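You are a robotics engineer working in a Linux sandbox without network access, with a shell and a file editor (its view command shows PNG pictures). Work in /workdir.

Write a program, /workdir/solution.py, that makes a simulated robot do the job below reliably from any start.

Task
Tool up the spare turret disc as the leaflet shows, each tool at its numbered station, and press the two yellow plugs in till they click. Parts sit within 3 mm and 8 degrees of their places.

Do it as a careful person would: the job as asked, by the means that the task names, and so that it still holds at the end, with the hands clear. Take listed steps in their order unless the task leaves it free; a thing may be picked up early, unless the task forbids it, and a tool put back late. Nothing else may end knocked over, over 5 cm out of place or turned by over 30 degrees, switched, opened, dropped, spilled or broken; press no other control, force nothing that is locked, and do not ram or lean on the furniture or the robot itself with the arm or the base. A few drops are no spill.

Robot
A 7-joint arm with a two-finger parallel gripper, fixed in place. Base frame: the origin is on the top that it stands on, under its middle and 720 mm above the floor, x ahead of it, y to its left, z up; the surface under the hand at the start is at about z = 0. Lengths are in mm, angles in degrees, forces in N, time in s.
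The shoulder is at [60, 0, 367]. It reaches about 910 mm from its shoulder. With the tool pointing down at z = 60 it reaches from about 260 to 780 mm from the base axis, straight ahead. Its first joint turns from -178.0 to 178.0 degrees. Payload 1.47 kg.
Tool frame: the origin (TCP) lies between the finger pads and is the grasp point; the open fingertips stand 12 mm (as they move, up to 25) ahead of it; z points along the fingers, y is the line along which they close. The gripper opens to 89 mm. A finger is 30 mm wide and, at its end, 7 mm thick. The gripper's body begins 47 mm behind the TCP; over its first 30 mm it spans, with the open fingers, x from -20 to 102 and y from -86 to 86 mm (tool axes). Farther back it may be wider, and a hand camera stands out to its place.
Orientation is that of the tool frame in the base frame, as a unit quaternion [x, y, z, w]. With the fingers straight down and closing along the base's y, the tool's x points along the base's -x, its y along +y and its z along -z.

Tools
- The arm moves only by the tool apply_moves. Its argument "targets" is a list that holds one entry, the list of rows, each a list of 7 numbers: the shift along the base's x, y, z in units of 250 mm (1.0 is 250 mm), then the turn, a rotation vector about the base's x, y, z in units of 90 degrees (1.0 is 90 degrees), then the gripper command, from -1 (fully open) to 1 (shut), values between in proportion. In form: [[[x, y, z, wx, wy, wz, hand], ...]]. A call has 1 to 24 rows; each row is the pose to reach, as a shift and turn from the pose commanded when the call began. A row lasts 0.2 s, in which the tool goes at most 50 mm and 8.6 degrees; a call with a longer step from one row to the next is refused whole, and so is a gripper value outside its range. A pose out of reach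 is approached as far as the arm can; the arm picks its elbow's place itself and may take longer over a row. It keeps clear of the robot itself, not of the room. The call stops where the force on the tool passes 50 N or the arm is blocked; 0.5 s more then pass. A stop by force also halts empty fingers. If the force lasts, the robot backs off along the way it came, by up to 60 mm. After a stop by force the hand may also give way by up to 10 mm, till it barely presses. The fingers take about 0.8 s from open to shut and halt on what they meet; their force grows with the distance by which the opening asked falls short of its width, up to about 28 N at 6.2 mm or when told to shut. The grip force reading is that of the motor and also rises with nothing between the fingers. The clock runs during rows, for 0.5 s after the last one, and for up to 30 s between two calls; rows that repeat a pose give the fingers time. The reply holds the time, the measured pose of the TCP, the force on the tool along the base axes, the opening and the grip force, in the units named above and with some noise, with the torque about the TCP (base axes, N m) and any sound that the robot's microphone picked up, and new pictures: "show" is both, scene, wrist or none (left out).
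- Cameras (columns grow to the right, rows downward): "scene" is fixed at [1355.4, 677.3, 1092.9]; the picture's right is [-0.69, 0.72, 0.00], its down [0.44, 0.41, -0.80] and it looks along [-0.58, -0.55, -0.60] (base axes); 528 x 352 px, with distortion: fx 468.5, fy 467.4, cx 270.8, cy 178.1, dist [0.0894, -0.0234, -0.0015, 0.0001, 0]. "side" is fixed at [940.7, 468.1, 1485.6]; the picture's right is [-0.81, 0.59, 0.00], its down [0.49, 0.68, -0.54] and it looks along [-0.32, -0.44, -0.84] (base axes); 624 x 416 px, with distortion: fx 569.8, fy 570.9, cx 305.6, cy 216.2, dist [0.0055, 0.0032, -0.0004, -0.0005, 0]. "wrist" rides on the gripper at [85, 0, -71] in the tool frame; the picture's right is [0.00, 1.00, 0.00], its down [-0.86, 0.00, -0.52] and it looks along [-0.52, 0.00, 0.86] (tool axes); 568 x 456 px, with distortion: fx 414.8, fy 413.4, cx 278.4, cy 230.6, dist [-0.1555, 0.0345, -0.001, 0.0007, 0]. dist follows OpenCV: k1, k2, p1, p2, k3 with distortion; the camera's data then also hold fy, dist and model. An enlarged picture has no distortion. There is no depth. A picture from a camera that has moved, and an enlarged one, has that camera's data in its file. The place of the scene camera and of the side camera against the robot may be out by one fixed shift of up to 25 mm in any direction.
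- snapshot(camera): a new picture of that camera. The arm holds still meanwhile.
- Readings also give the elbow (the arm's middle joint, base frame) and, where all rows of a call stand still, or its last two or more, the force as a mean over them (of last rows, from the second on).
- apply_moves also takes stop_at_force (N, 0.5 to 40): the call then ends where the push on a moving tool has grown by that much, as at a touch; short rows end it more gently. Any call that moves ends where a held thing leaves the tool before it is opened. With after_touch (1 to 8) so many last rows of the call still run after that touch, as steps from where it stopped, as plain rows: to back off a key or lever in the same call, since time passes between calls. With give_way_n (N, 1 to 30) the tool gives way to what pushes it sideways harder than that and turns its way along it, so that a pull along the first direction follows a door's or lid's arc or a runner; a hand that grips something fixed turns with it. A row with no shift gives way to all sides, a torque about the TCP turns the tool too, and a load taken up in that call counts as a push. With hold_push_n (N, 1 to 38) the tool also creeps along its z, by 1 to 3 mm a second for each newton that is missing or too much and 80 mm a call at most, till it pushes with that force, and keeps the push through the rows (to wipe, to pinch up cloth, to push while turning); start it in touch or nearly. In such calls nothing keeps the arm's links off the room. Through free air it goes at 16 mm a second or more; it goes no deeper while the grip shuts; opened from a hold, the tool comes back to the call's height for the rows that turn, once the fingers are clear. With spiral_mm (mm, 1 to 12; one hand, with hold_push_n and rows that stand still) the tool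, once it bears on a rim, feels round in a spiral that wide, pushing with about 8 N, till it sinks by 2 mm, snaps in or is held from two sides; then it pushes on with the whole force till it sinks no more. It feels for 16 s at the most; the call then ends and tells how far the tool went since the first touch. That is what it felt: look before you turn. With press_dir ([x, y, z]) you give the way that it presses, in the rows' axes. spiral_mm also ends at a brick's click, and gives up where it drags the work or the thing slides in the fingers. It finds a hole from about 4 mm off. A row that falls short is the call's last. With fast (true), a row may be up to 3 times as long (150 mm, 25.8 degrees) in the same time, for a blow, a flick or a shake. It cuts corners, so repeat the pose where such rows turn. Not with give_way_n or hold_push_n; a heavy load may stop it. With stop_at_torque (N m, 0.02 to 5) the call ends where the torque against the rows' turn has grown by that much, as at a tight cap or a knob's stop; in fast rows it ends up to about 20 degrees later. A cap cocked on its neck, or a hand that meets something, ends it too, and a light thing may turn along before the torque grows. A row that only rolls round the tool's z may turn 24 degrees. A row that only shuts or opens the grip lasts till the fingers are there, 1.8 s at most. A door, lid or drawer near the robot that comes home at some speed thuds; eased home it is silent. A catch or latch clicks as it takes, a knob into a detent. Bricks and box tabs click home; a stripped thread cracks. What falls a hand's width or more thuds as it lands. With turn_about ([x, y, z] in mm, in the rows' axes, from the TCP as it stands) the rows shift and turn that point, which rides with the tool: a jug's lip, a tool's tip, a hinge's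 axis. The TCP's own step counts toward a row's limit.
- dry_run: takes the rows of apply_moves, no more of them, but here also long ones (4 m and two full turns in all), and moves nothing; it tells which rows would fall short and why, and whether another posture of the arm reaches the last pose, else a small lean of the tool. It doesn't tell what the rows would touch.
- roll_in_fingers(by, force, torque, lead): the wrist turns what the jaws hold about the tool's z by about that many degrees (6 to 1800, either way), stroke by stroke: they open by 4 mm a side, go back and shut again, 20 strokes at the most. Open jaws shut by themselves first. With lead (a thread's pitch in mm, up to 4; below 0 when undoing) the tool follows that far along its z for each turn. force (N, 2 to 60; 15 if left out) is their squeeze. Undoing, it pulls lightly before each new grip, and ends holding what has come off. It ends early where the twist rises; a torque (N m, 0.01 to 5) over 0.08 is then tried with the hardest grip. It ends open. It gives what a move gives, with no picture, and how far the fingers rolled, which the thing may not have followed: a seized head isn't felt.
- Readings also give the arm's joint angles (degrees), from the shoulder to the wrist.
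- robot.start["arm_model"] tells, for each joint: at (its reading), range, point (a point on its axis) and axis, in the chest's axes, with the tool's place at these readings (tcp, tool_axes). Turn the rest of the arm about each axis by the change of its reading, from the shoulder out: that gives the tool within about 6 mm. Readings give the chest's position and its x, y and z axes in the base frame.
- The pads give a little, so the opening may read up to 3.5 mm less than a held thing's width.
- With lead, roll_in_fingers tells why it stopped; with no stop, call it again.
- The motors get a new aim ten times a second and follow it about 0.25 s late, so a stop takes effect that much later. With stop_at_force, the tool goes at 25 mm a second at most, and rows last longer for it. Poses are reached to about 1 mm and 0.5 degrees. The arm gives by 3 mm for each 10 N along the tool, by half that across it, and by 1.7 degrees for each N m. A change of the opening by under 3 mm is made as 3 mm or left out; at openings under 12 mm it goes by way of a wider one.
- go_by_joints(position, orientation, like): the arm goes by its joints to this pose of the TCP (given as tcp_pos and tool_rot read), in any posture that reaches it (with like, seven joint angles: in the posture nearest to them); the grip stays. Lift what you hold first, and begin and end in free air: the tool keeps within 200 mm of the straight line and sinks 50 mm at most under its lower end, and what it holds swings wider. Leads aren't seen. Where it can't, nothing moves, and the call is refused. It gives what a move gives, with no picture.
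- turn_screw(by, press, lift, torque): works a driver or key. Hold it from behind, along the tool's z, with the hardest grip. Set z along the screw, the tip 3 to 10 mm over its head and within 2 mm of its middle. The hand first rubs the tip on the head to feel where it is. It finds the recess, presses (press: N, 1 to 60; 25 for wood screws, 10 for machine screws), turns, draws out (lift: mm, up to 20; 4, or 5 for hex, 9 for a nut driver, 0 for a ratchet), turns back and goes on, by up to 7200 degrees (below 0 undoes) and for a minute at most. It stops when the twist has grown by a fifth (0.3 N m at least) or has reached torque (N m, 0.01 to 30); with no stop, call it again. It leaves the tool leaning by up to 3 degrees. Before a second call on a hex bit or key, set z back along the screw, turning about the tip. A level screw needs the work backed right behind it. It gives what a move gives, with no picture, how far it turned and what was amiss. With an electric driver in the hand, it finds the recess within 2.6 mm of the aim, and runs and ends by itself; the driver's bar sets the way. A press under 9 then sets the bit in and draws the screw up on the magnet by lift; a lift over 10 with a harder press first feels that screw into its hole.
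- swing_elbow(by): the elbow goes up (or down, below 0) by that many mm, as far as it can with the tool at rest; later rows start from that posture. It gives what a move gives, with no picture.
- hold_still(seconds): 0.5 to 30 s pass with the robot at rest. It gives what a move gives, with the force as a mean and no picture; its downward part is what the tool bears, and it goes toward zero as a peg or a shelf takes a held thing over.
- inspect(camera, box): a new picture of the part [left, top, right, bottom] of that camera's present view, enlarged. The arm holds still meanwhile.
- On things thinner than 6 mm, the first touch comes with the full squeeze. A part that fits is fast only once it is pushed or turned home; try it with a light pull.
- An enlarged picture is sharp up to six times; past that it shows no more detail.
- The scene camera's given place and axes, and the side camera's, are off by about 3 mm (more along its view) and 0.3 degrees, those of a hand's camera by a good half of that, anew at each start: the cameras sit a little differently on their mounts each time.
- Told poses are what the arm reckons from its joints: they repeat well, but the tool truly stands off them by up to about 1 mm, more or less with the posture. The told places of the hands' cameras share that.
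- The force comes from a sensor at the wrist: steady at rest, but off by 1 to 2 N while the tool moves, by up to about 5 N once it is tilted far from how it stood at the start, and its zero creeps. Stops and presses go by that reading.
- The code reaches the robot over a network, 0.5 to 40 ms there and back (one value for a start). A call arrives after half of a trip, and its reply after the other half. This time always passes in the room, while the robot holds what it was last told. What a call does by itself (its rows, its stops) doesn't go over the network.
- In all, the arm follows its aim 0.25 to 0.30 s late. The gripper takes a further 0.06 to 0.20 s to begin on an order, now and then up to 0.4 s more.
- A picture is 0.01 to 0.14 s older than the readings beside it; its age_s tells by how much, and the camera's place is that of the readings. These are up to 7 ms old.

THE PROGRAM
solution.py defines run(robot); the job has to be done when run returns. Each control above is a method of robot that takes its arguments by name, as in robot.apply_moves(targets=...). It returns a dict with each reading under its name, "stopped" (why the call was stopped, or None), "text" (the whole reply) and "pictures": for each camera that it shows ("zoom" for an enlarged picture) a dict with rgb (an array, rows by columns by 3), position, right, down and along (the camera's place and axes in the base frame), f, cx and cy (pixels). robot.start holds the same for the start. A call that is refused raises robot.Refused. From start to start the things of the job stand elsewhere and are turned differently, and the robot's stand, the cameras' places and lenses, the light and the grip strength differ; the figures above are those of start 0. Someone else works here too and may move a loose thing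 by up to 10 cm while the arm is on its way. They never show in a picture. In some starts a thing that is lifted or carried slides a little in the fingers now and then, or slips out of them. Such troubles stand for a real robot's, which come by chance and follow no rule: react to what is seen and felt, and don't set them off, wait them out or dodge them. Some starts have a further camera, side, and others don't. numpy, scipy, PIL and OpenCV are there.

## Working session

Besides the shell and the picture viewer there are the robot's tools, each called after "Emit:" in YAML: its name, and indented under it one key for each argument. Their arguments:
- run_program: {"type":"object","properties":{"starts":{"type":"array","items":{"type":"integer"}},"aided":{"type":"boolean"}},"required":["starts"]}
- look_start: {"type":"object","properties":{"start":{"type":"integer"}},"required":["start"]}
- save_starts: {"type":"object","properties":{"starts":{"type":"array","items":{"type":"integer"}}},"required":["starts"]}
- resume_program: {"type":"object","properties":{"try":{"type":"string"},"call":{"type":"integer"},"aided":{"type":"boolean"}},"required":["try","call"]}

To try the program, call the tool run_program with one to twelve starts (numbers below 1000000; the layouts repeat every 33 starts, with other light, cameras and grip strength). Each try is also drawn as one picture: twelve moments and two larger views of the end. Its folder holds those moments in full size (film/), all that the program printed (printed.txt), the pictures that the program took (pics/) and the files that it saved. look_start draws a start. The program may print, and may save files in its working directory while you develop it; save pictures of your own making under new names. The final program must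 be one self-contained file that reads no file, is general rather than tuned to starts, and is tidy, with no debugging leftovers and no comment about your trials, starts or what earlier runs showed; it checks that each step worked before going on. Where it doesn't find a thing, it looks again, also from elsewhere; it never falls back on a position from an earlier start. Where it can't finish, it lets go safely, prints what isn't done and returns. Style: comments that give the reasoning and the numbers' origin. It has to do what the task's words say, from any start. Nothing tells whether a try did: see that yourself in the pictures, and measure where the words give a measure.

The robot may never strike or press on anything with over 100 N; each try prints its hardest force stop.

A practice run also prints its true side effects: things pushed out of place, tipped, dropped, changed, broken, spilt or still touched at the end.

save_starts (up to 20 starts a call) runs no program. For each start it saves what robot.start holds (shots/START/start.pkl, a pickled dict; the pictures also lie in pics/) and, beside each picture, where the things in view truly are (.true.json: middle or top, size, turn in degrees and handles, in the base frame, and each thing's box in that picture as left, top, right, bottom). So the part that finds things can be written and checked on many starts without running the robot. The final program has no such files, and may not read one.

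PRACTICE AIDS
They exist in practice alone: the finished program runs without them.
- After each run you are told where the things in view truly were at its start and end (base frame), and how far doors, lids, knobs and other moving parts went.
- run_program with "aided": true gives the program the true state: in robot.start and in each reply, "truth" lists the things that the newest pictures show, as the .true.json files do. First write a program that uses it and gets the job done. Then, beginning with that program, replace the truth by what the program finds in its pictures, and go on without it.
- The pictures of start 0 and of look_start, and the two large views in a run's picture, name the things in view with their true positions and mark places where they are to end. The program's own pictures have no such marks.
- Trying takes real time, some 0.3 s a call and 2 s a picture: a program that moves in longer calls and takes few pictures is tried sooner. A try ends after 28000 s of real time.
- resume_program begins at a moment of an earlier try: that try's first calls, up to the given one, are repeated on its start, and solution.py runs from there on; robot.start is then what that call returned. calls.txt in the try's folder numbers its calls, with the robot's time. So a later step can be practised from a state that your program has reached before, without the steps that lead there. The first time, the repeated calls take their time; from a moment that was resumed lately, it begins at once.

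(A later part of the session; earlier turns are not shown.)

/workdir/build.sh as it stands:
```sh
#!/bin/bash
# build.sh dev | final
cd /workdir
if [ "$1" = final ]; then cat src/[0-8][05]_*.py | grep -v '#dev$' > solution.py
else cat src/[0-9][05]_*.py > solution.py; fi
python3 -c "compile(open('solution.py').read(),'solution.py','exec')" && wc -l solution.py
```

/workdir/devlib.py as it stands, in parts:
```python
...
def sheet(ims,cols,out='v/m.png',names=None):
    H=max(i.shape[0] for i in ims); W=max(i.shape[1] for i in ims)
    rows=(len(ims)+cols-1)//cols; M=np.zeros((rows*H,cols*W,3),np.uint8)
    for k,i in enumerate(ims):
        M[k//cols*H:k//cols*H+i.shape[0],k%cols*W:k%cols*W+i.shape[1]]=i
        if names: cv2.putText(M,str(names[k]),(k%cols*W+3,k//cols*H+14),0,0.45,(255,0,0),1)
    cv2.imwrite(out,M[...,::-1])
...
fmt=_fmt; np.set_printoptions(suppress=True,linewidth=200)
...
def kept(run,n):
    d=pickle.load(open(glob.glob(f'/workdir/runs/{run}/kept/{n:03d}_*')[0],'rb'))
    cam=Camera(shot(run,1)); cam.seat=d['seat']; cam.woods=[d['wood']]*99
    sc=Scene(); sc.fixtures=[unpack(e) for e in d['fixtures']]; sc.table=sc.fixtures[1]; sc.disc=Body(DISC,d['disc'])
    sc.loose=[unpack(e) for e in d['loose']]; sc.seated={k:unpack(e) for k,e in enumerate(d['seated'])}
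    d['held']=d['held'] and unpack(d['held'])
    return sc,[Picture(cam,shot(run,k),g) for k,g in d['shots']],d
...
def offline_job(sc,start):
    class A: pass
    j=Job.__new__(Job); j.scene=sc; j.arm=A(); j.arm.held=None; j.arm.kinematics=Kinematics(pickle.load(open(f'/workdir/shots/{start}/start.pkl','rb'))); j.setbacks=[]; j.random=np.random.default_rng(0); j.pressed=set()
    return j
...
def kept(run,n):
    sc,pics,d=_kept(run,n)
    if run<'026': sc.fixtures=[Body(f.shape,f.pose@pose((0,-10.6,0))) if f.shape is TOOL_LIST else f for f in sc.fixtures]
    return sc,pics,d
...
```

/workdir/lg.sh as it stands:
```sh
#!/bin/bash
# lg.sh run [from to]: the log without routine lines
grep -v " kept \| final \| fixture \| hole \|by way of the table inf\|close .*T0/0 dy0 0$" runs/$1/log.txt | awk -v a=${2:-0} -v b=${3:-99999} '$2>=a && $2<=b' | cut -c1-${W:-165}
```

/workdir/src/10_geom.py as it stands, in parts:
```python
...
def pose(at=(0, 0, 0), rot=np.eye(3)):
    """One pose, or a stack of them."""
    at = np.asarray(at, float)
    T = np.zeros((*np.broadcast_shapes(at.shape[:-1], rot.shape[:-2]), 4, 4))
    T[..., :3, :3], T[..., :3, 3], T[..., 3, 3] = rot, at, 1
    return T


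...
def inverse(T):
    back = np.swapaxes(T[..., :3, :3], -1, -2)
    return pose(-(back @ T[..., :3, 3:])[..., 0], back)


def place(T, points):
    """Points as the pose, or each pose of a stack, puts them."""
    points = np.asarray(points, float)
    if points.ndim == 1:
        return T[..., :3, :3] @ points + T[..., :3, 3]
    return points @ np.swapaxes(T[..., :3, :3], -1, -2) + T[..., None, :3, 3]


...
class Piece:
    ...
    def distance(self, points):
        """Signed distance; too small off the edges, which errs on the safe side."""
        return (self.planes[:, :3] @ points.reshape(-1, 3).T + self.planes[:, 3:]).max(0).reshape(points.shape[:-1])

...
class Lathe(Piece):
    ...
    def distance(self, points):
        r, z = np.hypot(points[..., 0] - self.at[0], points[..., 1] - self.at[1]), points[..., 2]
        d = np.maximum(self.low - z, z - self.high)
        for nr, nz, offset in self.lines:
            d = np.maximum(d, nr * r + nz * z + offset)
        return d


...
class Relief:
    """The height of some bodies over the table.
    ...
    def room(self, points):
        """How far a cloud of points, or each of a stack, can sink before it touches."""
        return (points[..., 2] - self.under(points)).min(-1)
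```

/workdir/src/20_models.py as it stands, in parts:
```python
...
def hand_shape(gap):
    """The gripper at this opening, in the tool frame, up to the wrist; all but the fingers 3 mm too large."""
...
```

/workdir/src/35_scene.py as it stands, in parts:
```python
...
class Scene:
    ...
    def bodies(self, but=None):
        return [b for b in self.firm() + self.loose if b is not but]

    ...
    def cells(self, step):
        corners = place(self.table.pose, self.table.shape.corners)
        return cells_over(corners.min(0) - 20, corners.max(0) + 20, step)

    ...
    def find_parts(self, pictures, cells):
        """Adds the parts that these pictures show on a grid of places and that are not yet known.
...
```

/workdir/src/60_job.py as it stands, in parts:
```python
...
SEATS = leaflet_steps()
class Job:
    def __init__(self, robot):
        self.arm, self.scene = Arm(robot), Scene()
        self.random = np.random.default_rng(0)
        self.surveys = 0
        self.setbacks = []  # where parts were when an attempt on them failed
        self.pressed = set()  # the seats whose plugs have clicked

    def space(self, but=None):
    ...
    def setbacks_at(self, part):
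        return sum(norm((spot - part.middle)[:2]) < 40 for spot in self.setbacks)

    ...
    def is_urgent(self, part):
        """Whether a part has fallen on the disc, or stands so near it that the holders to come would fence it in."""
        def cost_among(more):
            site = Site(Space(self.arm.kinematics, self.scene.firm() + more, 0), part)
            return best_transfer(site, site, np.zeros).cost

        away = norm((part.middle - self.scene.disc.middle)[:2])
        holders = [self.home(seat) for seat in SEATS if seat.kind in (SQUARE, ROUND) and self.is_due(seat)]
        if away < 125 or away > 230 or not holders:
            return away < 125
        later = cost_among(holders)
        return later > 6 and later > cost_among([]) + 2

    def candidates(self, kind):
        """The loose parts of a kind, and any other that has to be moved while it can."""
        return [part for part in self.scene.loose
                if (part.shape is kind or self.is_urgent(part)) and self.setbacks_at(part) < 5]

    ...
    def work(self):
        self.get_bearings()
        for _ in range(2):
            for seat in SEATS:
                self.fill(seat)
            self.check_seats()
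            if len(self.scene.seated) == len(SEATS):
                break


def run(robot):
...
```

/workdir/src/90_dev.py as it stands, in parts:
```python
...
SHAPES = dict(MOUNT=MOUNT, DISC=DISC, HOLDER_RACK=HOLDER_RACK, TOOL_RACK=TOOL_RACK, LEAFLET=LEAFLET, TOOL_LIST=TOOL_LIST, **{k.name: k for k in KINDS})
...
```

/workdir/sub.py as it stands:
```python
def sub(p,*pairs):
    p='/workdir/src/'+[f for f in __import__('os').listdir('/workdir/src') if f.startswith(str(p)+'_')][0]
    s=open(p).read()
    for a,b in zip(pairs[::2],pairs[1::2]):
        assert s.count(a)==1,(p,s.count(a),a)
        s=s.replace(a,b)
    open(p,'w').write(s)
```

```bash
cd /workdir && cat src/40_arm.py && W=220 ./lg.sh 035_start79 60 300 | head -120
```

```text
# ------------------------------------------------------------------- the arm

OPEN = 89.0
# Paces are shares of the longest row, 50 mm or 8.6 degrees in 0.2 s.  Near things the hand goes at 12 mm/s,
# for a stop takes effect 0.25 s late.  Elsewhere rows are kept just short enough not to be refused.
SLOW = 0.048
BRISK = 0.86


def hand_rot(yaw, pitch=0.0):
    """Fingers down with the camera's side toward `yaw`; `pitch` swings the fingers toward that side."""
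    return turn(Z, yaw) @ turn(Y, -pitch) @ np.diag([1.0, -1.0, -1.0])


class Kinematics:
    """Forward and inverse kinematics of the told arm model, for many postures at once."""

    def __init__(self, start):
        model = start["arm_model"]
        chest = pose(start["chest position"], np.transpose(start["chest axes"]))
        self.zero = np.array(model["at"])
        self.points = place(chest, model["point"])
        self.axes = unit(np.array(model["axis"]) @ chest[:3, :3].T)
        self.tool = chest @ pose(model["tcp"], Rotation.from_matrix(np.transpose(model["tool_axes"])).as_matrix())
        self.shoulder = self.points[0]
        # Well inside the joints' ranges; the elbow stays bent (it is straight at 23 degrees), the
        # upper arm leans back only a little, and the hand stays off the forearm.
        self.low = np.array([-170, -55, -90, 40, -140, -65, -163])
        self.high = np.array([170, 100, 90, 173, 140, 135, 163])

    def links(self, joints):
        """How each link has moved from the model's posture: one pose for each posture and joint."""
        turns = np.radians(joints - self.zero)[..., None] * self.axes
        T = np.zeros((*joints.shape, 4, 4))
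        T[..., :3, :3] = Rotation.from_rotvec(turns.reshape(-1, 3)).as_matrix().reshape(*joints.shape, 3, 3)
        T[..., :3, 3] = self.points - (T[..., :3, :3] @ self.points[..., None])[..., 0]
        T[..., 3, 3] = 1
        for k in range(1, 7):
            T[:, k] = T[:, k - 1] @ T[:, k]
        return T

    def forward(self, joints):
        return self.links(joints)[:, -1] @ self.tool

    def forearm(self, joints):
        """Points along the middle of the arm, from the elbow over the wrist to the flange."""
        links = self.links(joints)
        elbow, wrist, flange = (place(links[:, k], self.points[k]) for k in (3, 5, 6))
        return np.concatenate([np.linspace(elbow, wrist, 8, axis=1), np.linspace(wrist, flange, 3, axis=1)], axis=1)

    def plain_posture(self, tools):
        """A first guess: the arm in one upright plane, elbow up, the last joint making the turn."""
        out = heading(tools[:, :3, 3] - 200 * tools[:, :3, 2] - self.shoulder)
        untilted = Rotation.from_matrix(tools[:, :3, :3] @ hand_rot(0)).as_quat()
        yaw = 2 * np.degrees(np.arctan2(untilted[:, 2], untilted[:, 3]))
        joints = np.tile([0.0, 15, 0, 110, 0, 50, 0], (len(tools), 1))
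        joints[:, 0], joints[:, 6] = out, wrap(out - yaw)
        return joints

    def solve(self, tools, guess=None):
        """Postures for a stack of tool poses, and which of them are true and within the limits."""
        joints = self.plain_posture(tools) if guess is None else np.broadcast_to(guess, (len(tools), 7)).copy()
        lever = 250.0  # mm that weigh as much as a radian
        for step in range(24):
            links = self.links(joints)
            now = links[:, -1] @ self.tool
            miss = np.hstack([(tools - now)[:, :3, 3] / lever,
                              np.radians(rotation_vector(tools[:, :3, :3] @ np.swapaxes(now[:, :3, :3], 1, 2)))])
            axes = (links[..., :3, :3] @ self.axes[..., None])[..., 0]
            points = (links[..., :3, :3] @ self.points[..., None])[..., 0] + links[..., :3, 3]
            J = np.concatenate([np.cross(axes, now[:, None, :3, 3] - points) / lever, axes], axis=2)
            # The spare freedom goes to keeping the two twisting joints near their middles.
            ease = -np.radians(joints) * [0, 0, 0.5, 0, 0.25, 0, 0] * (step < 16)
            rest = miss - (ease[:, None] @ J)[:, 0]
            damping = np.eye(6) * (0.02 if step < 8 else 0.001)
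            change = ease + (J @ np.linalg.solve(np.swapaxes(J, 1, 2) @ J + damping, rest[..., None]))[..., 0]
            joints += np.degrees(change) / np.maximum(1, abs(change).max(1, keepdims=True) / 0.5)
            joints[:, 3] = np.maximum(joints[:, 3], 30)
        return joints, (norm(miss) < 0.004) & ((joints > self.low) & (joints < self.high)).all(1)


class Trouble(Exception):
    """A step did not work out; the job goes on from what is then seen."""

    def __init__(self, what, fell_at=None):
        super().__init__(what)
        self.fell_at = fell_at


class Arm:
    """The robot's controls in terms of poses, with its newest readings."""

    def __init__(self, robot):
        self.robot, self.kinematics = robot, Kinematics(robot.start)
        self.camera = Camera(robot.start["pictures"]["wrist"])
        self.opening = OPEN  # the gap last asked for
        self.held = None  # the part between the fingers, as a body in the tool frame
        self.clicks = 0
        self._note(robot.start)

    def _note(self, reply):
        self.tool = pose(reply["tcp_pos"], Rotation.from_quat(reply["tool_rot"]).as_matrix())
        self.joints, self.gap = np.array(reply["joint angles"]), reply["finger_gap"]
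        self.stopped = reply["stopped"]
        self.clicks += bool(re.search("heard:.*(snap|click)", reply["text"]))

    def _rows(self, shifts, turns, **options):
        rows = np.column_stack([shifts / 250, turns / 90, np.full(len(shifts), 1 - 2 * self.opening / OPEN)])
        try:
            self._note(self.robot.apply_moves(targets=[rows.tolist()], **options))
        except self.robot.Refused as refusal:
            raise Trouble(f"a move was refused ({refusal})") from refusal
        if self.held and (self.gap < 8 or "left the tool" in str(self.stopped)):
            lost, self.held = self.held, None
            raise Trouble(f"the {lost.shape.name} slipped out of the fingers", place(self.tool, lost.middle))

    def follow(self, poses, pace=BRISK, **options):
        """Goes through these poses on straight lines, in rows of that share of the longest allowed."""
        way = np.concatenate([self.tool[None], poses.reshape(-1, 4, 4)])
        rots = Rotation.from_matrix(way[:, :3, :3])
        turns = np.degrees((rots[1:] * rots[:-1].inv()).magnitude())
        steps = np.maximum(norm(np.diff(way[:, :3, 3], axis=0)) / 50, turns / 8.6) / pace
        gone = np.concatenate([[0], np.cumsum(steps + 1e-6)])
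        stops = np.linspace(0, gone[-1], int(gone[-1]) + 2)[1:]
        stops = np.append(stops, [gone[-1]] * (not options))  # a row more lets the arm catch up
        places = np.column_stack([np.interp(stops, gone, along) for along in way[:, :3, 3].T])
        rows = pose(places, Slerp(gone, rots)(stops).as_matrix())
        for some in in_lots(rows, 20):
            self._rows((some - self.tool)[:, :3, 3], rotation_vector(some[:, :3, :3] @ self.tool[:3, :3].T), **options)
            if self.stopped:
                break

    def sink(self, by, force):
        """Goes straight down, slowly, but no farther than till it pushes with that force."""
        self.follow(raised(self.tool, -by), pace=SLOW, stop_at_force=force)

    def rise(self, by):
        self.follow(raised(self.tool, by), pace=0.3)

    def push(self, force, **options):
        """Pushes straight down with that force for 1.6 s."""
        self._rows(np.zeros((8, 3)), np.zeros((8, 3)), hold_push_n=force, press_dir=[0, 0, -1], **options)

    def wiggle(self, angle):
        """Twists the held part to and fro, bearing down on it and giving way sideways, and tells whether it sank.

        The arm is the spring: 3.5 mm make 12 N.
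        """
        height, axis = self.tool[2, 3], (self.tool @ self.held.pose - self.tool)[:3, 3] * [1, 1, 0]
        twists = angle * np.array([0, 0.5, 1, 0.5, 0, -0.5, -1, -0.5, 0, 0])
        self._rows(np.outer(np.linspace(2, 3.5, 10), -Z), np.outer(twists, Z), give_way_n=1.5, turn_about=axis.tolist())
        note("wiggle", angle, height - self.tool[2, 3]) #dev
        sank = self.tool[2, 3] < height - 2
        if not sank:
            self.rise(3.5)
        return sank

    def is_in_hole(self):
        """Whether the held part, lifted off whatever it rests on, is stopped on both sides.

        It is moved along the line in which the fingers close, for it can't swing that way.
        """
        self.rise(3.5)
        start, aside, stops = self.tool, unit(self.tool[:3, 1] * [1, 1, 0]), []
        for way in (5, -5):
            self.follow(pose(way * aside) @ start, pace=0.025, stop_at_force=3)
            stops.append(self.stopped)
            note("feel", (self.tool - start)[:3, 3] @ aside, bool(self.stopped)) #dev
        self.follow(start)
        self.sink(3.5, 4)
        return all(stops)

    def set_gap(self, gap):
        self.opening = gap
        self._rows(np.zeros((1, 3)), np.zeros((1, 3)))

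    def look(self):
        return Picture(self.camera, self.robot.snapshot(camera="wrist")["pictures"]["wrist"], self.gap)

    def foot(self):
        """The height of the held part's foot."""
        return (self.tool @ self.held.pose)[2, 3]

    def grip_left(self):
        """How far the held part can slide down before it leaves the fingers."""
        tips = place(self.tool, grid((-15, 15), [0], [finger_tip(self.gap)]))
        return max(place(self.tool @ self.held.pose, self.held.shape.corners)[:, 2].max() - tips[:, 2].min(), 1)

    def sag(self):
        """The room kept under the held part beyond the usual 25 mm: a drill can slide by 40 mm and still be held."""
        return np.clip(self.grip_left() - 20, 0, 25)

    def is_at(self, tool):
        return norm((tool - self.tool)[:3, 3]) < 5 and norm(rotation_vector(tool[:3, :3] @ self.tool[:3, :3].T)) < 3

    def _go_by_joints(self, tool, joints):
        """Rows let the elbow drift aside; this move also brings it back."""
        try:
            self._note(self.robot.go_by_joints(position=tool[:3, 3].tolist(), like=joints.tolist(),
                                               orientation=Rotation.from_matrix(tool[:3, :3]).as_quat().tolist()))
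        except self.robot.Refused:
            note("refused", joints) #dev
            return False
        return True

    def travel(self, tool, joints, space):
        """Goes to a pose the way that the joints would, lifted as far as it takes to pass over everything.

        The arm cuts corners, so rising, crossing and sinking are calls of their own.
        """
        postures = np.linspace(self.joints, joints, 48)
        way = self.kinematics.forward(postures)
        way[0], way[-1] = self.tool, tool
        needs = [space.lift_to_cross(way, postures, hand_shape(round(gap)).shell)
                 for gap in (self.gap, max(self.opening, self.gap))]
        if self.held:
            needs.append(space.lift_to_cross(way, postures, place(self.held.pose, self.held.shape.shell)) + self.sag())
        need = cv2.dilate(np.max(needs, axis=0, initial=0), np.ones((5, 1))).ravel()
        way = raised(way, np.minimum(np.maximum.accumulate(need), np.maximum.accumulate(need[::-1])[::-1]))
        if way[0, 2, 3] > self.tool[2, 3] + 3:
            self.follow(way[0])
        drifted = abs(self.joints[2]) > 25 and not self.held and need.max() < 10
        if not (drifted and self._go_by_joints(tool, joints)):
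            self.follow(way[1:])
        if not (self.is_at(way[-1]) or self.is_at(tool)):
            raise Trouble(f"the arm did not get there ({self.stopped})")
        if self.tool[2, 3] > tool[2, 3] + 5:
            self.follow(tool)
 35   81.8     close plug [ 618 -290   39] e[-0.8 -0.9 0.1] T0/0 dy0 (1076.38 0.91 0.74)
 35   81.8 direct 1.47
 35   81.8 grasp 18 [0.0 0.0 46.2] lean 0.00 0.00 gap 36.00 36.00 short 0.00 [-28 51 -0 86 -0 43 2] [-63 17 -0 146 -0 17 -3]
 37   91.0 hover [0.2 -0.6 0.0] 0.72 0.92 605.60 yellow[618.0, -290.0, 39.0] y180 T0
 40   96.8 gap 18.00 [-0.5 0.0 -0.3]
 44  102.2 held (0.74 (0.62 549.35)) choice 0 1.00 moved [0.0 0.2 -0.4] -0.26 ERR [-1.0 -0.9 -0.1] T0/0
 46  103.9 held (0.73 (0.50 472.78)) choice 0 1.00 moved [-0.0 -0.0 -0.1] 0.19 ERR [-0.4 -0.4 -0.2] T0/1
 47  105.1 aim [-0.0 0.5] short 0.00 
 48  107.5 left 4.98 yellow[236.0, -344.0, 78.0] y149 T1
 53  117.2   .. heard: snap
 53  117.2 pressed -0.36 1
 56  119.9 after True 0.88 542.47 yellow[236.0, -344.0, 53.0] y149 T0
 56  119.9 ==== plug at station 8
 60  127.2     close plug [ 684 -290   39] e[-0.5 -1.1 0.1] T0/0 dy0 (1056.17 0.93 0.72)
 60  127.2 direct 1.59
 60  127.2 grasp 18 [0.0 0.0 46.2] lean 0.00 0.00 gap 36.00 36.00 short 0.00 [-25 64 -0 61 -0 55 5] [-36 15 -0 149 -0 16 -6]
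 62  133.7 hover [0.2 -0.2 0.0] 0.71 0.92 606.69 yellow[684.0, -290.0, 39.0] y180 T0
 65  139.3 gap 18.00 [0.4 0.0 -0.7]
 69  144.0 held (0.70 (0.34 527.84)) choice 0 1.00 moved [-0.2 0.2 -1.7] -0.25 ERR [-0.6 -0.2 -0.1] T0/0
 71  145.6 held (0.72 (0.16 479.60)) choice 0 1.00 moved [0.0 -0.0 -0.1] 0.38 ERR [-0.2 -1.0 0.2] T0/1
 72  146.7 aim [-0.6 0.1] short 0.00 
 73  148.3 left 11.61 yellow[363.0, -217.0, 77.0] y-179 T1
 74  155.6   .. the tool went since the first touch: [0.8, 0.7, -2.9] stopped in row 8: it sank and bears again, or is held from two sides; the commanded pose is now the measured one
 74  155.6 left after spiral 8.51
 76  156.7 held (0.71 (0.31 517.67)) choice 0 1.00 moved [-0.1 0.0 -0.0] -0.19 ERR [-0.2 -0.8 0.6] T0/0
 78  158.1 held (0.75 (0.22 514.82)) choice 0 1.00 moved [0.0 -0.0 -0.0] 0.16 ERR [-0.5 -0.7 -0.4] T0/0
 79  159.2 aim [0.0 -0.2] short 0.00 
 80  160.9 left 11.55 yellow[362.0, -217.0, 78.0] y-180 T0
 81  168.6   .. the tool went since the first touch: [-0.1, 1.0, -6.1] stopped in row 8: it sank and bears again, or is held from two sides; the commanded pose is now the measured one
 81  168.6 left after spiral 5.16
 86  177.5   .. heard: snap
 86  177.5 pressed -0.06 1
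 89  180.2 after True 0.90 493.27 yellow[364.0, -217.0, 53.0] y-180 T0
 89  180.2 ==== square holder at station 2
 93  186.1     close square holder [ 656 -437   33] e[-0.2 -2.0 -0.8] T0/0 dy-1 (3020.11 0.61 0.63)
 93  186.1 direct 1.41
 93  186.1 grasp 36 [-5.2 0.0 59.2] lean 7.50 7.50 gap 54.00 54.00 short 1.28 [-32 76 -3 40 -5 60 -116] [-50 7 -0 160 -2 21 -4]
 95  192.7 hover [-0.8 -0.0 0.0] 0.62 0.87 2421.67 square[656.0, -437.0, 33.0] y-94 T0
 98  198.4 gap 36.00 [-0.2 -0.0 -0.5]
102  205.2 held (0.67 (0.87 833.38)) choice 0 1.00 moved [-1.0 1.0 -1.1] -0.25 ERR [-1.7 0.3 -0.8] T0/1
104  207.6 held (0.56 (0.92 917.92)) choice 0 1.00 moved [-0.1 0.2 -0.1] -0.01 ERR [-2.3 1.2 -0.9] T0/0
105  209.1 aim [0.4 -0.5] short 0.35 
106  210.8 left 27.27 square[226.0, -209.0, 94.0] y135 T0
107  213.4 wiggle 3 1.00
109  216.9 wiggle 6 2.30
110  219.9 left after wiggle -1.33
113  223.1 after True 0.92 1911.74 square[226.0, -206.0, 53.0] y135 T0
113  223.1 ==== square holder at station 6
117  229.8     close square holder [ 535 -358   33] e[-0.7 -0.1 -1.1] T0/0 dy-1 (3008.56 0.64 0.64)
117  229.8 direct 0.54
117  229.8 TROUBLE another part lies in the way
118  236.3 ==== square holder at station 6
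122  241.4     close square holder [ 535 -358   33] e[-0.5 -0.1 -1.0] T0/0 dy-1 (3706.10 0.84 0.56)
122  241.4 direct 0.66
122  241.4 TROUBLE another part lies in the way
123  247.2 ==== square holder at station 6
127  252.2     close square holder [ 535 -358   33] e[-0.7 0.0 -1.2] T0/0 dy-1 (3150.08 0.66 0.63)
127  252.2 direct 0.61
127  252.2 TROUBLE another part lies in the way
128  258.8 ==== square holder at station 6
132  264.1     close square holder [ 535 -358   33] e[-0.4 -0.2 -0.8] T0/0 dy-1 (3791.87 0.83 0.64)
132  264.1 direct 0.62
132  264.1 TROUBLE another part lies in the way
133  268.9 ==== square holder at station 6
137  273.8     close square holder [ 535 -358   33] e[-0.4 -0.2 -0.8] T0/0 dy-0 (3756.59 0.84 0.67)
137  273.8 direct 0.64
137  273.8 TROUBLE another part lies in the way
138  278.8 ==== square holder at station 6
```

```bash
cd /workdir && grep -n "survey\|round holder \[" runs/035_start79/log.txt | head -30 | cut -c1-200; sed -n 265,279p src/35_scene.py; cat src/90_dev.py | head -80
```

```text
8: 31   45.4 kept 1 survey pics [1, 2, 3, 4, 5, 6, 7, 8, 9, 10, 11, 12, 13, 14, 15]
9: 31   45.4     survey square holder [ 656 -437   33] e[0.7 -3.3 -1.1] T0/0 dy-1 (3294.72 0.75 0.86)
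126:217  500.4     close round holder [498 -67  32] e[-0.5 -0.6 -0.1] T0/0 dy0 (2795.77 0.78 0.73)
144:237  533.0     close round holder [ 760 -131   32] e[-0.0 -0.9 -0.2] T0/0 dy0 (2451.21 0.73 0.76)
162:257  564.6     close round holder [ 411 -378   40] e[-0.9 -0.8 -0.6] T0/0 dy0 (1904.64 0.69 0.71)
180:277  596.9     close round holder [ 430 -172   20] e[-0.2 -1.2 -0.3] T89/90 dy0 (2503.56 0.76 0.72)
217:320  672.3     close round holder [ 300 -370   52] e[-0.9 -1.1 -0.0] T0/0 dy0 0
238:343  706.6     close round holder [ 300 -190   52] e[-0.7 -1.1 -0.0] T0/0 dy0 0
261:368  751.4     close round holder [ 390 -280   52] e[-0.8 -1.2 -0.0] T0/0 dy0 0
284:393  798.5     close round holder [ 210 -280   52] e[-0.8 -1.0 -0.0] T0/0 dy0 0
326:437  876.4     close round holder [ 300 -190   52] e[-0.7 -1.1 -0.0] T0/0 dy0 0
            for spot in peaks(likely(wholes, cells), cells, 0.15)[:16]:
                windows = windows_on(pictures, self.bodies(), np.array([*spot, 40]), 95)
                if windows and likely(windows, cells_over(spot - 8, spot + 9, 4)).max() > 0.15:
                    body = self.identify(self.unseated(paints + rivals), spot, windows)
                    self.loose += [body] * bool(body)

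    def revise(self, pictures, cells):
        """Brings what is known of a grid of places up to date with new pictures of it."""
        for earlier in [body for body in self.loose if norm(cells - body.middle[:2]).min() < 4]:
            windows = windows_on(pictures, self.bodies(but=earlier), earlier.middle, 85)
            if windows and agreement_of(earlier, windows)[1] > 250:
                self.loose.remove(earlier)
                body = self.identify(self.unseated(LOOK_ALIKES[earlier.shape.paint]), earlier.middle, windows, earlier)
                self.loose += [body] * bool(body)
        self.find_parts(pictures, cells)


# ---- development recorder (not in the final program)
import pickle, time, traceback, os
WATCHDOG = 2200; _LOG = None; _STATE = dict(t=0, truth={}, n=0, calls=0, t0=time.time())
SH = {'round': ROUND, 'brass': SLEEVE, 'spot': SPOT_DRILL, 'twist': TWIST_DRILL, 'countersink': COUNTERSINK, 'thread': TAP, 'square': SQUARE, 'yellow': PLUG}
SHAPES = dict(MOUNT=MOUNT, DISC=DISC, HOLDER_RACK=HOLDER_RACK, TOOL_RACK=TOOL_RACK, LEAFLET=LEAFLET, TOOL_LIST=TOOL_LIST, **{k.name: k for k in KINDS})
def _fmt(a):
    if isinstance(a, np.ndarray): return '[' + ' '.join(('%.0f' if a.size == 7 else '%.1f') % v for v in a.ravel()) + ']'
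    if isinstance(a, (float, np.floating)): return '%.2f' % a
    if isinstance(a, tuple): return '(' + ' '.join(map(_fmt, a)) + ')'
    return str(a)
def note(*args):
    if _LOG: print('%3d %6.1f' % (_STATE['calls'], _STATE['t']), *map(_fmt, args), file=_LOG, flush=True)
def truth_near(T):
    th = [t for t in _STATE.get('last', []) if t['name'].split()[0] in SH and norm((np.array(t['centre']) - T[:3, 3])[:2]) < 30]
    return ' '.join('%s%s y%d T%d' % (t['name'][:6], t['centre'], t['yaw'], t['tilt']) for t in th)
def truth_error(b):
    th = [t for t in _STATE.get('last', []) if SH.get(t['name'].split()[0]) is b.shape and norm(b.middle - t['centre']) < 30]
    return ' '.join('%s T%d/%d' % (_fmt(b.middle - t['centre']), angle_between(b.pose[:3, 2], Z), t['tilt']) for t in th)
def _pack(b):
    name = [k for k, v in SHAPES.items() if v is b.shape]
    return (name[0] if name else b.shape.corners.max(0), b.pose)
def keep(job, tag, pictures, about):
    if not _LOG: return
    sc = job.scene; _STATE['n'] += 1
    d = dict(tag=tag, about=about, seat=job.arm.camera.seat, wood=np.median(job.arm.camera.woods, axis=0), shots=[(p.number, p.gap) for p in pictures], fixtures=[_pack(b) for b in sc.fixtures], disc=sc.disc and sc.disc.pose,
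             loose=[_pack(b) for b in sc.loose], seated=[_pack(b) for b in sc.seated.values()], held=job.arm.held and _pack(job.arm.held), truth=list(_STATE['truth'].values()), tool=job.arm.tool, joints=job.arm.joints, calls=_STATE['calls'])
    os.makedirs('kept', exist_ok=True); pickle.dump(d, open('kept/%03d_%s.pkl' % (_STATE['n'], tag), 'wb'))
    note('kept', _STATE['n'], tag, 'pics', [p.number for p in pictures])
def compare(loose, th, allp=False):
    out = []; left = list(loose)
    for t in th:
        S = SH.get(t['name'].split()[0])
        if S is None: continue
        b = min(left, key=lambda b: norm(b.middle - t['centre']), default=None)
        if b is None or norm(b.middle - t['centre']) > 35: out.append('MISSING %s %s T%d' % (S.name, t['centre'], t['tilt'])); continue
        left.remove(b); tilt = angle_between(b.pose[:3, 2], Z); e = b.middle - t['centre']
        dy = 0 if S.turned or t['tilt'] > 20 else wrap(heading(b.pose[:3, 0]) - t['yaw'])
        if allp or b.shape is not S or norm(e) > 3.5 or abs(tilt - t['tilt']) > 9 or abs(dy) > 6:
            out.append('%s%s %s e%s T%d/%d dy%.0f %s' % ('' if b.shape is S else 'WRONG ' + b.shape.name + ' for ', S.name, np.int_(t['centre']), _fmt(e), tilt, t['tilt'], dy, _fmt(getattr(b, 'note', 0))))
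    return out + ['EXTRA %s %s T%d %s' % (b.shape.name, _fmt(b.middle), angle_between(b.pose[:3, 2], Z), _fmt(getattr(b, 'note', 0))) for b in left]
def report(job, tag, about=np.zeros(3), reach=9999):
    sc = job.scene; near = lambda p: norm((p - about)[:2]) < reach
    B = [b for b in sc.loose + list(sc.seated.values()) if near(b.middle)]
    for line in compare(B, [t for t in _STATE['truth'].values() if near(np.array(t['centre']))], reach < 999): note('   ', tag, line)
class _Recorder:
    def __init__(s, robot): s.r = robot; s.start = robot.start; s.Refused = robot.Refused
    def __getattr__(s, name):
        def call(**kw):
            if _STATE['t'] > WATCHDOG: raise SystemError('watchdog')
            r = getattr(s.r, name)(**kw); _STATE['calls'] += 1; _STATE['t'] = r.get('time', _STATE['t'])
            if r.get('truth') and r.get('pictures'):
                _STATE['last'] = r['truth']
                if _STATE.get('moved'): _STATE['truth'] = {}; _STATE['moved'] = False
                for t in r['truth']: _STATE['truth'][t['name'], tuple(np.int_(t['centre']) // 6)] = t
            if name == 'go_by_joints': print('%3d %6.1f' % (_STATE['calls'], _STATE['t']), 'joints', _fmt(np.array(kw['like'])), _fmt(np.array(r['joint angles'])), _fmt(np.array(r['tcp_pos']) - kw['position']), r['stopped'] or '', file=_STATE['moves'], flush=True)
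            if name == 'apply_moves':
                opts = {k: v for k, v in kw.items() if k != 'targets'}; rows = np.array(kw['targets'][0])
                if rows[0, 6] > 0.99: _STATE['moved'] = True
                extra = [l for l in r['text'].split('\n') if l.split(':')[0] not in ('time', 'tcp_pos', 'tool_rot', 'wrist_force', 'moment', 'finger_gap', 'grasp_force', 'joint angles', 'elbow', 'chest position', 'chest axes', 'mean force', "joints allow a turn about the tool's z of")]
                print('%3d %6.1f' % (_STATE['calls'], _STATE['t']), len(rows), _fmt(rows[-1, :3] * 250), _fmt(rows[-1, 3:6] * 90), opts or '', '->', r['tcp_pos'], r['wrist_force'], r['finger_gap'], _fmt(np.array(r['joint angles'])), *extra, file=_STATE['moves'], flush=True)
                if extra and not (len(extra) == 1 and ('as much as was asked' in extra[0] or 'stops so far' in extra[0])): note('  ..', *extra)
            return r
        return call
_look = Arm.look
def _look_dev(self):
    p = _look(self); _STATE['pics'] = p.number = _STATE.get('pics', 0) + 1; p.gap = self.gap
    return p
Arm.look = _look_dev
_run = run
def run(robot):
    global _LOG
    _LOG = open('log.txt', 'w'); _STATE['moves'] = open('moves.txt', 'w')
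    try: _run(_Recorder(robot))
    except Exception:
        note('CRASH', traceback.format_exc()); print(traceback.format_exc()[-600:])
    import resource
    note('end: real', time.time() - _STATE['t0'], 'cpu', time.process_time(), 'MB', resource.getrusage(0).ru_maxrss // 1024)
```

```bash
cd /workdir && W=200 ./lg.sh 035_start79 278 470 | head -70; W=200 ./lg.sh 035_start79 960 1100 | head -60
```

```text
138  278.8 ==== square holder at station 6
162  306.2     search spot drill [   7 -286   45] e[-3.2 -3.4 -0.7] T0/0 dy0 (492.36 0.48 0.41)
172  363.1     close thread tap [  63 -286   56] e[-1.1 -0.5 0.6] T0/0 dy0 (958.50 0.86 0.57)
172  363.1     close spot drill [   7 -286   45] e[-1.3 -0.6 0.8] T0/0 dy0 (192.05 0.30 0.44)
176  378.8 ==== square holder at station 6
487  964.5 ==== square holder at station 6
525 1023.2 ==== square holder at station 6
562 1081.2 ==== square holder at station 6
569 1096.0 end: real 1805.69 cpu 344.13 MB 259
```

```bash
cd /workdir && awk '$1>=214 && $1<=228' runs/035_start78/moves.txt | cut -c1-330; W=200 ./lg.sh 035_start78 385 420
```

```text
214  398.7 9 [-277.0 -71.4 31.4] [0.2 0.0 -36.6]  -> [161.1, -231.6, 160.2] [0.0, -0.4, -3.0] 39.6 [-47 -25 -24 171 -18 34 6]
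215  399.7 2 [-0.0 -0.5 -17.2] [-0.4 -0.0 0.2]  -> [160.8, -232.2, 143.3] [-0.1, -0.4, -2.8] 39.6 [-47 -20 -25 172 -19 28 6]
217  402.1 1 [1.0 -0.3 -24.6] [0.6 0.1 0.2] {'stop_at_force': 8} -> [162.1, -232.7, 118.5] [-0.3, -0.1, -2.8] 39.6 [-44 -12 -27 172 -16 20 4]
219  403.5 1 [-0.0 0.6 -4.7] [-0.2 0.1 -0.3] {'stop_at_force': 8} -> [161.7, -232.4, 113.8] [0.0, -0.3, -2.9] 39.6 [-44 -10 -28 172 -15 18 4]
220  405.2 16 [0.0 0.0 -37.5] [0.0 0.0 -0.0] {'stop_at_force': 8} -> [161.3, -232.4, 106.2] [-0.2, -0.2, -2.9] 39.6 [-42 -8 -28 172 -13 16 2] stopped in row 6: the force on the tool changed by as much as was asked; the commanded pose now lies on the row's line, as far along as the tool got
221  407.7 10 [-0.0 -0.0 -3.5] [0.0 0.0 0.0] {'give_way_n': 1.5, 'turn_about': [-1.2505837683293066, 2.622786384025261, -0.0]} -> [161.9, -232.3, 103.3] [0.0, -0.6, -3.0] 39.6 [-42 -7 -28 172 -13 15 3]
222  410.8 12 [0.0 0.0 -27.0] [-0.0 0.0 -0.0] {'stop_at_force': 8} -> [161.4, -232.1, 79.1] [-0.5, -0.3, -3.0] 39.6 [-37 2 -27 171 8 7 -11] stopped in row 12: the force on the tool changed by as much as was asked; the commanded pose now lies on the row's line, as far along as the tool got
223  411.6 1 [0.0 0.0 0.0] [0.0 0.0 0.0]  -> [161.8, -232.5, 78.6] [-0.3, -0.5, 0.1] 58.4 [-37 3 -27 171 9 7 -12] stops so far: 1, the hardest at 50 N stopped in row 1: the force on the tool passed its limit at 50 N (the readings are from after the stop); the commanded pose is now the measured one
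224  413.2 5 [0.0 0.0 75.0] [-0.0 0.0 -0.0]  -> [161.2, -232.1, 153.9] [-0.1, -0.5, 0.0] 57.5 [-43 -24 -29 171 -22 32 9] stops so far: 1, the hardest at 50 N
226  415.4 joints [-106 12 -0 135 -0 33 -20] [-103 12 -3 135 1 33 -21] [-0.3 -0.1 0.1] 
228  419.0 15 [-37.8 40.0 -0.1] [0.0 0.1 -100.0]  -> [-98.3, -383.3, 148.5] [0.2, -0.4, 0.0] 88.8 [-91 9 -21 140 6 31 69] stops so far: 1, the hardest at 50 N
208  388.0 hover [0.0 0.0 0.0] 0.78 0.44 1425.89 round [436.0, -160.0, 38.0] y180 T0
211  394.0 gap 39.60 [0.1 0.0 -0.0]
216  399.7 held (0.66 (0.76 629.44)) choice 0 1.00 moved [-0.3 0.6 -0.5] 0.32 ERR [-0.5 0.4 0.1] T0/0
218  402.1 held (0.65 (0.92 859.53)) choice 0 1.00 moved [-0.1 0.2 -0.1] -0.09 ERR [-0.1 0.6 -0.3] T0/0
219  403.5 aim [-0.2 -0.2] short 0.00 
220  405.2 left 27.38 round [161.0, -231.0, 92.0] y144 T0
221  407.7 wiggle 3 2.90
222  410.8 left after wiggle 0.28
223  411.6   .. stops so far: 1, the hardest at 50 N stopped in row 1: the force on the tool passed its limit at 50 N (the readings are from after the stop); the commanded pose is now the measured one
225  413.2 after True 0.84 1485.87 round [160.0, -230.0, 52.0] y139 T0
225  413.2 ==== sleeve at station 5
229  419.0     close sleeve [ -63 -386   19] e[0.6 -0.1 0.2] T0/0 dy0 (1583.67 0.91 0.69)
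229  419.0 direct 2.22
229  419.0 grasp 28 [0.0 -0.0 46.5] lean 0.00 0.00 gap 46.00 46.00 short 8.77 [-108 26 -0 141 -0 13 -3] [-59 9 -0 149 -0 22 1]
```

```bash
cd /workdir && grep -n "kept" runs/035_start78/log.txt | awk '$2>=200 && $2<=226' | head; awk '$1>=205 && $1<=226' runs/035_start78/log.txt | grep -E "kept|grasp|direct" | cut -c1-200; awk '$1>=200 && $1<=207' runs/035_start78/log.txt | cut -c1-200; ls runs/035_start78/pics | head -3; cat devlib.py | head -70
```

```text
78:103  201.7 kept 17 hover pics [34]
81:111  215.3 kept 18 held pics [35]
84:113  217.8 kept 19 held pics [36]
206  379.4 kept 41 close pics [62, 63]
206  379.4 direct 1.08
206  379.4 grasp 40 [2.0 0.0 58.3] lean 0.00 0.00 gap 58.00 58.00 short 0.14 [-23 23 -0 140 -0 17 1] [-66 2 0 172 -0 6 -6]
208  388.0 kept 42 hover pics [64]
216  399.7 kept 43 held pics [65]
218  402.1 kept 44 held pics [66]
225  413.2 kept 45 after pics [67]
202  373.0 kept 40 after pics [61]
202  373.0 after True 0.84 1463.36 round [340.0, -230.0, 52.0] y139 T0
202  373.0 ==== round holder at station 3
206  379.4 kept 41 close pics [62, 63]
206  379.4     close round holder [ 436 -160   38] e[0.1 -0.4 0.2] T0/0 dy0 (1510.88 0.52 0.74)
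206  379.4 direct 1.08
206  379.4 grasp 40 [2.0 0.0 58.3] lean 0.00 0.00 gap 58.00 58.00 short 0.14 [-23 23 -0 140 -0 17 1] [-66 2 0 172 -0 6 -6]
000_scene.json
000_scene.png
000_side.json
import pickle,time,glob,os,sys
for _f in sorted(glob.glob('/workdir/src/[1-9][05]_*.py')):
    exec(compile(open(_f).read(),_f,'exec'))
def sheet(ims,cols,out='v/m.png',names=None):
    H=max(i.shape[0] for i in ims); W=max(i.shape[1] for i in ims)
    rows=(len(ims)+cols-1)//cols; M=np.zeros((rows*H,cols*W,3),np.uint8)
    for k,i in enumerate(ims):
        M[k//cols*H:k//cols*H+i.shape[0],k%cols*W:k%cols*W+i.shape[1]]=i
        if names: cv2.putText(M,str(names[k]),(k%cols*W+3,k//cols*H+14),0,0.45,(255,0,0),1)
    cv2.imwrite(out,M[...,::-1])
SH={'round':ROUND,'brass':SLEEVE,'spot':SPOT_DRILL,'twist':TWIST_DRILL,'countersink':COUNTERSINK,'thread':TAP,'square':SQUARE,'yellow':PLUG}
def load(run):
    L=pickle.load(open(f'/workdir/runs/{run}/log.pkl','rb')); cam=Camera(L[0]['pic'])
    P={e['tag']:Picture(cam,e['pic'],e['state']['finger_gap']) for e in L}
    th={(t['name'],tuple(t['centre'])):t for e in L for t in e['truth'] or []}
    return cam,P,list(th.values())
def true_bodies(th):
    c=lambda n:np.array([t['centre'] for t in th if n in t['name']])
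    yaw=[t['yaw'] for t in th if 'twist' in t['name']][0]+180; R=turn(Z,yaw)
    D=(c('twist')[0]+R@[181,6,0])*[1,1,0]
    B=[Body(Shape([block((-550,550),(-460,260),(-30,0),'wood')]),pose(D,R)),Body(MOUNT,np.eye(4)),Body(DISC,pose(D,R@turn(Z,90))),Body(HOLDER_RACK,pose(D+R@[285,30,0],R)),Body(TOOL_RACK,pose(D+R@[-265,30,0],R)),Body(TOOL_LIST,pose(D+R@[-230,-370,0],R))]
    for t in th:
        if t['name']=='leaflet':
            Q=turn(Z,t['yaw']+180); B.append(Body(LEAFLET,pose(np.array(t['centre'])*[1,1,0]+Q@[0,96.5,0],Q)))
        elif t['tilt'] in (0,180):
            S=SH[t['name'].split()[0]]; Q=turn(Z,t['yaw'])@turn(X,t['tilt']); B.append(Body(S,pose(t['centre']-Q@S.middle,Q)))
    return B
def draw(p,bodies,s=1,col=(0,255,0)):
    im=cv2.resize(p.rgb,None,fx=s,fy=s,interpolation=cv2.INTER_CUBIC) if s!=1 else p.rgb.copy()
    for b in bodies:
        P,_,_=b.shape.seen_edges(place(inverse(b.pose),p.eye))
        for u in p.pixels(place(b.pose,P)):
            if abs(u).max()<3000: cv2.circle(im,tuple(((u+.5)*s*8-4).astype(int)),5,col,-1,cv2.LINE_AA,3)
    return im
fmt=_fmt; np.set_printoptions(suppress=True,linewidth=200)
import json
def shot(run,n):
    f=sorted(glob.glob(f'/workdir/runs/{run}/pics/*_wrist.json'),key=lambda f:int(f.split('/')[-1].split('_')[0]))[n]
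    j=json.load(open(f)); j['rgb']=cv2.imread(f[:-4]+'png')[...,::-1].copy(); return j
def unpack(e):
    if isinstance(e[0],str): return Body(SHAPES[e[0]],e[1])
    l,w,_=e[0]; return Body(Shape([block((-l,l),(-w,w),(-30,0),'wood')]),e[1])
def kept(run,n):
    d=pickle.load(open(glob.glob(f'/workdir/runs/{run}/kept/{n:03d}_*')[0],'rb'))
    cam=Camera(shot(run,1)); cam.seat=d['seat']; cam.woods=[d['wood']]*99
    sc=Scene(); sc.fixtures=[unpack(e) for e in d['fixtures']]; sc.table=sc.fixtures[1]; sc.disc=Body(DISC,d['disc'])
    sc.loose=[unpack(e) for e in d['loose']]; sc.seated={k:unpack(e) for k,e in enumerate(d['seated'])}
    d['held']=d['held'] and unpack(d['held'])
    return sc,[Picture(cam,shot(run,k),g) for k,g in d['shots']],d
def seat6(cam): return np.r_[cam.seat[:3,3],rotation_vector(cam.seat[:3,:3])].round(2)
def crop(p,at,r=60,size=300,im=None):
    at=np.array(at,float); u=p.pixels(at); s=414*r/norm(at-p.eye)
    if not(0<u[0]<568 and 0<u[1]<456): return None
    im=p.rgb if im is None else im; k=im.shape[0]/456; u=(u+.5)*k; s*=k
    return cv2.warpAffine(im,np.array([[size/2/s,0,size/2-u[0]*size/2/s],[0,size/2/s,size/2-u[1]*size/2/s]]),(size,size),flags=cv2.INTER_CUBIC)
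def crops(pics,at,r=60,size=300,B=None): return [i for i in (crop(p,at,r,size,draw(p,B,3) if B else None) for p in pics) if i is not None]
def offline_job(sc,start):
    class A: pass
    j=Job.__new__(Job); j.scene=sc; j.arm=A(); j.arm.held=None; j.arm.kinematics=Kinematics(pickle.load(open(f'/workdir/shots/{start}/start.pkl','rb'))); j.setbacks=[]; j.random=np.random.default_rng(0); j.pressed=set()
    return j
_kept=kept
def kept(run,n):
    sc,pics,d=_kept(run,n)
    if run<'026': sc.fixtures=[Body(f.shape,f.pose@pose((0,-10.6,0))) if f.shape is TOOL_LIST else f for f in sc.fixtures]
    return sc,pics,d
_kept2=kept
def kept(run,n):
    sc,pics,d=_kept2(run,n)
    if run=='025_start32': pics[0].camera.seat=pose((-2.69,0.61,1.94),turn(np.array([.2,.08,0])))
    return sc,pics,d
```

```bash
cd /workdir && cat > t50.py <<'E'
from devlib import *
ims=[]
for n in (44,45):
    sc,p,d=kept('035_start78',n); ims.append(p[0].rgb)
    print(fmt(d['tool'][:3,3]), fmt(d['tool'][:3,0]), fmt(d['tool'][:3,1]), d['joints'])
sheet(ims,2)
sc,p,d=kept('035_start78',44)
T=d['tool'].copy(); T[:3,3]=[161.8,-232.5,78.6]
for g in (40,50,58):
    pts=place(T,hand_shape(g).shell)
    for b in sc.bodies():
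        dist=b.shape.distance(place(inverse(b.pose),pts))
        if dist.min()<12: print(g,getattr(b.shape,'name',[k for k,v in SHAPES.items() if v is b.shape]),fmt(b.pose[:3,3]),dist.min().round(1),fmt(place(inverse(T),pts[dist.argmin()])),fmt(pts[dist.argmin()]))
E
python3 t50.py
```

```text
[162.1 -232.7 118.5] [0.5 -0.9 -0.0] [-0.9 -0.5 -0.0] [-44.  -11.9 -27.3 171.7 -15.7  19.9   3.8]
[161.2 -232.1 153.9] [0.5 -0.9 -0.0] [-0.9 -0.5 0.0] [-43.4 -23.9 -29.  171.1 -21.9  32.4   8.9]
40 ['DISC'] [250.2 -230.6 0.0] 4.5 [15.0 27.0 23.9] [146.0 -258.9 54.5]
40 square holder [186.6 -166.9 20.0] 8.9 [-14.0 -36.6 -14.1] [186.4 -202.1 92.9]
50 ['DISC'] [250.2 -230.6 0.0] 5.8 [15.0 32.0 22.6] [141.7 -261.4 55.8]
50 square holder [186.6 -166.9 20.0] 8.5 [-11.0 -35.8 14.6] [187.2 -204.9 64.2]
58 ['DISC'] [250.2 -230.6 0.0] 7.2 [15.0 36.0 21.2] [138.2 -263.4 57.2]
58 square holder [186.6 -166.9 20.0] 7.2 [-15.0 -36.0 21.2] [185.4 -201.3 57.6]
```

View /workdir/v/m.png

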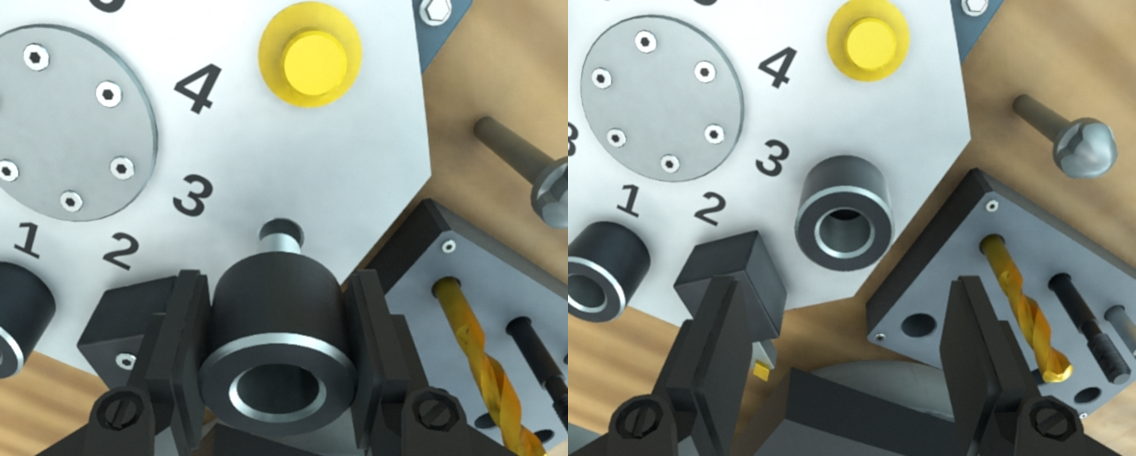

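```bash
cd /workdir && python3 - <<'E'
from sub import sub
sub(60,
'''        """Whether a part has fallen on the disc, or stands so near it that the holders to come would fence it in."""
''','''        """Whether a part has fallen on the disc, or is so near that the holders to come would hit it or fence it in."""
''',
'''            return away < 125
        later = cost_among(holders)
''','''            return away < 125
        if any(Relief([part], 5).room(place(holder.pose, holder.shape.shell)) < 0 for holder in holders):
            return True
        later = cost_among(holders)
''',
'''and self.setbacks_at(part) < 5]''','''and self.setbacks_at(part) < self.patience]''',
'''        self.setbacks = []  # where parts were when an attempt on them failed
''','''        self.setbacks = []  # where parts were when an attempt on them failed
        self.patience = 5  # the attempts that a part gets in one place
''',
'''            if len(self.scene.seated) == len(SEATS):
                break
''','''            if len(self.scene.seated) == len(SEATS):
                break
            self.patience += 3  # the bench is emptier now, so what has failed may work
''')
E
./build.sh dev && cat > t51.py <<'E'
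from devlib import *
sc,p,d=kept('035_start79',1)
sc.find_parts(p,sc.cells(4))
j=offline_job(sc,13); j.patience=5
for b in sc.loose: print(b.shape.name,fmt(b.middle),j.is_urgent(b))
E
python3 t51.py
```

```text
2310 solution.py
sleeve [163.5 -445.4 17.7] False
sleeve [-45.5 -329.1 19.0] False
sleeve [-131.5 -244.9 19.0] False
sleeve [26.8 -326.0 19.1] False
plug [618.6 -292.3 37.3] False
plug [684.9 -292.3 37.0] False
twist drill [117.7 -287.0 65.8] False
round holder [430.0 -173.2 18.4] False
round holder [498.9 -68.1 32.0] False
round holder [410.7 -379.6 38.9] True
square holder [535.9 -359.0 32.5] False
round holder [761.5 -132.8 31.9] False
square holder [656.7 -440.3 31.9] False
thread tap [61.9 -286.9 56.5] False
spot drill [6.6 -286.8 45.3] False
countersink [-83.8 -411.9 42.4] False
```

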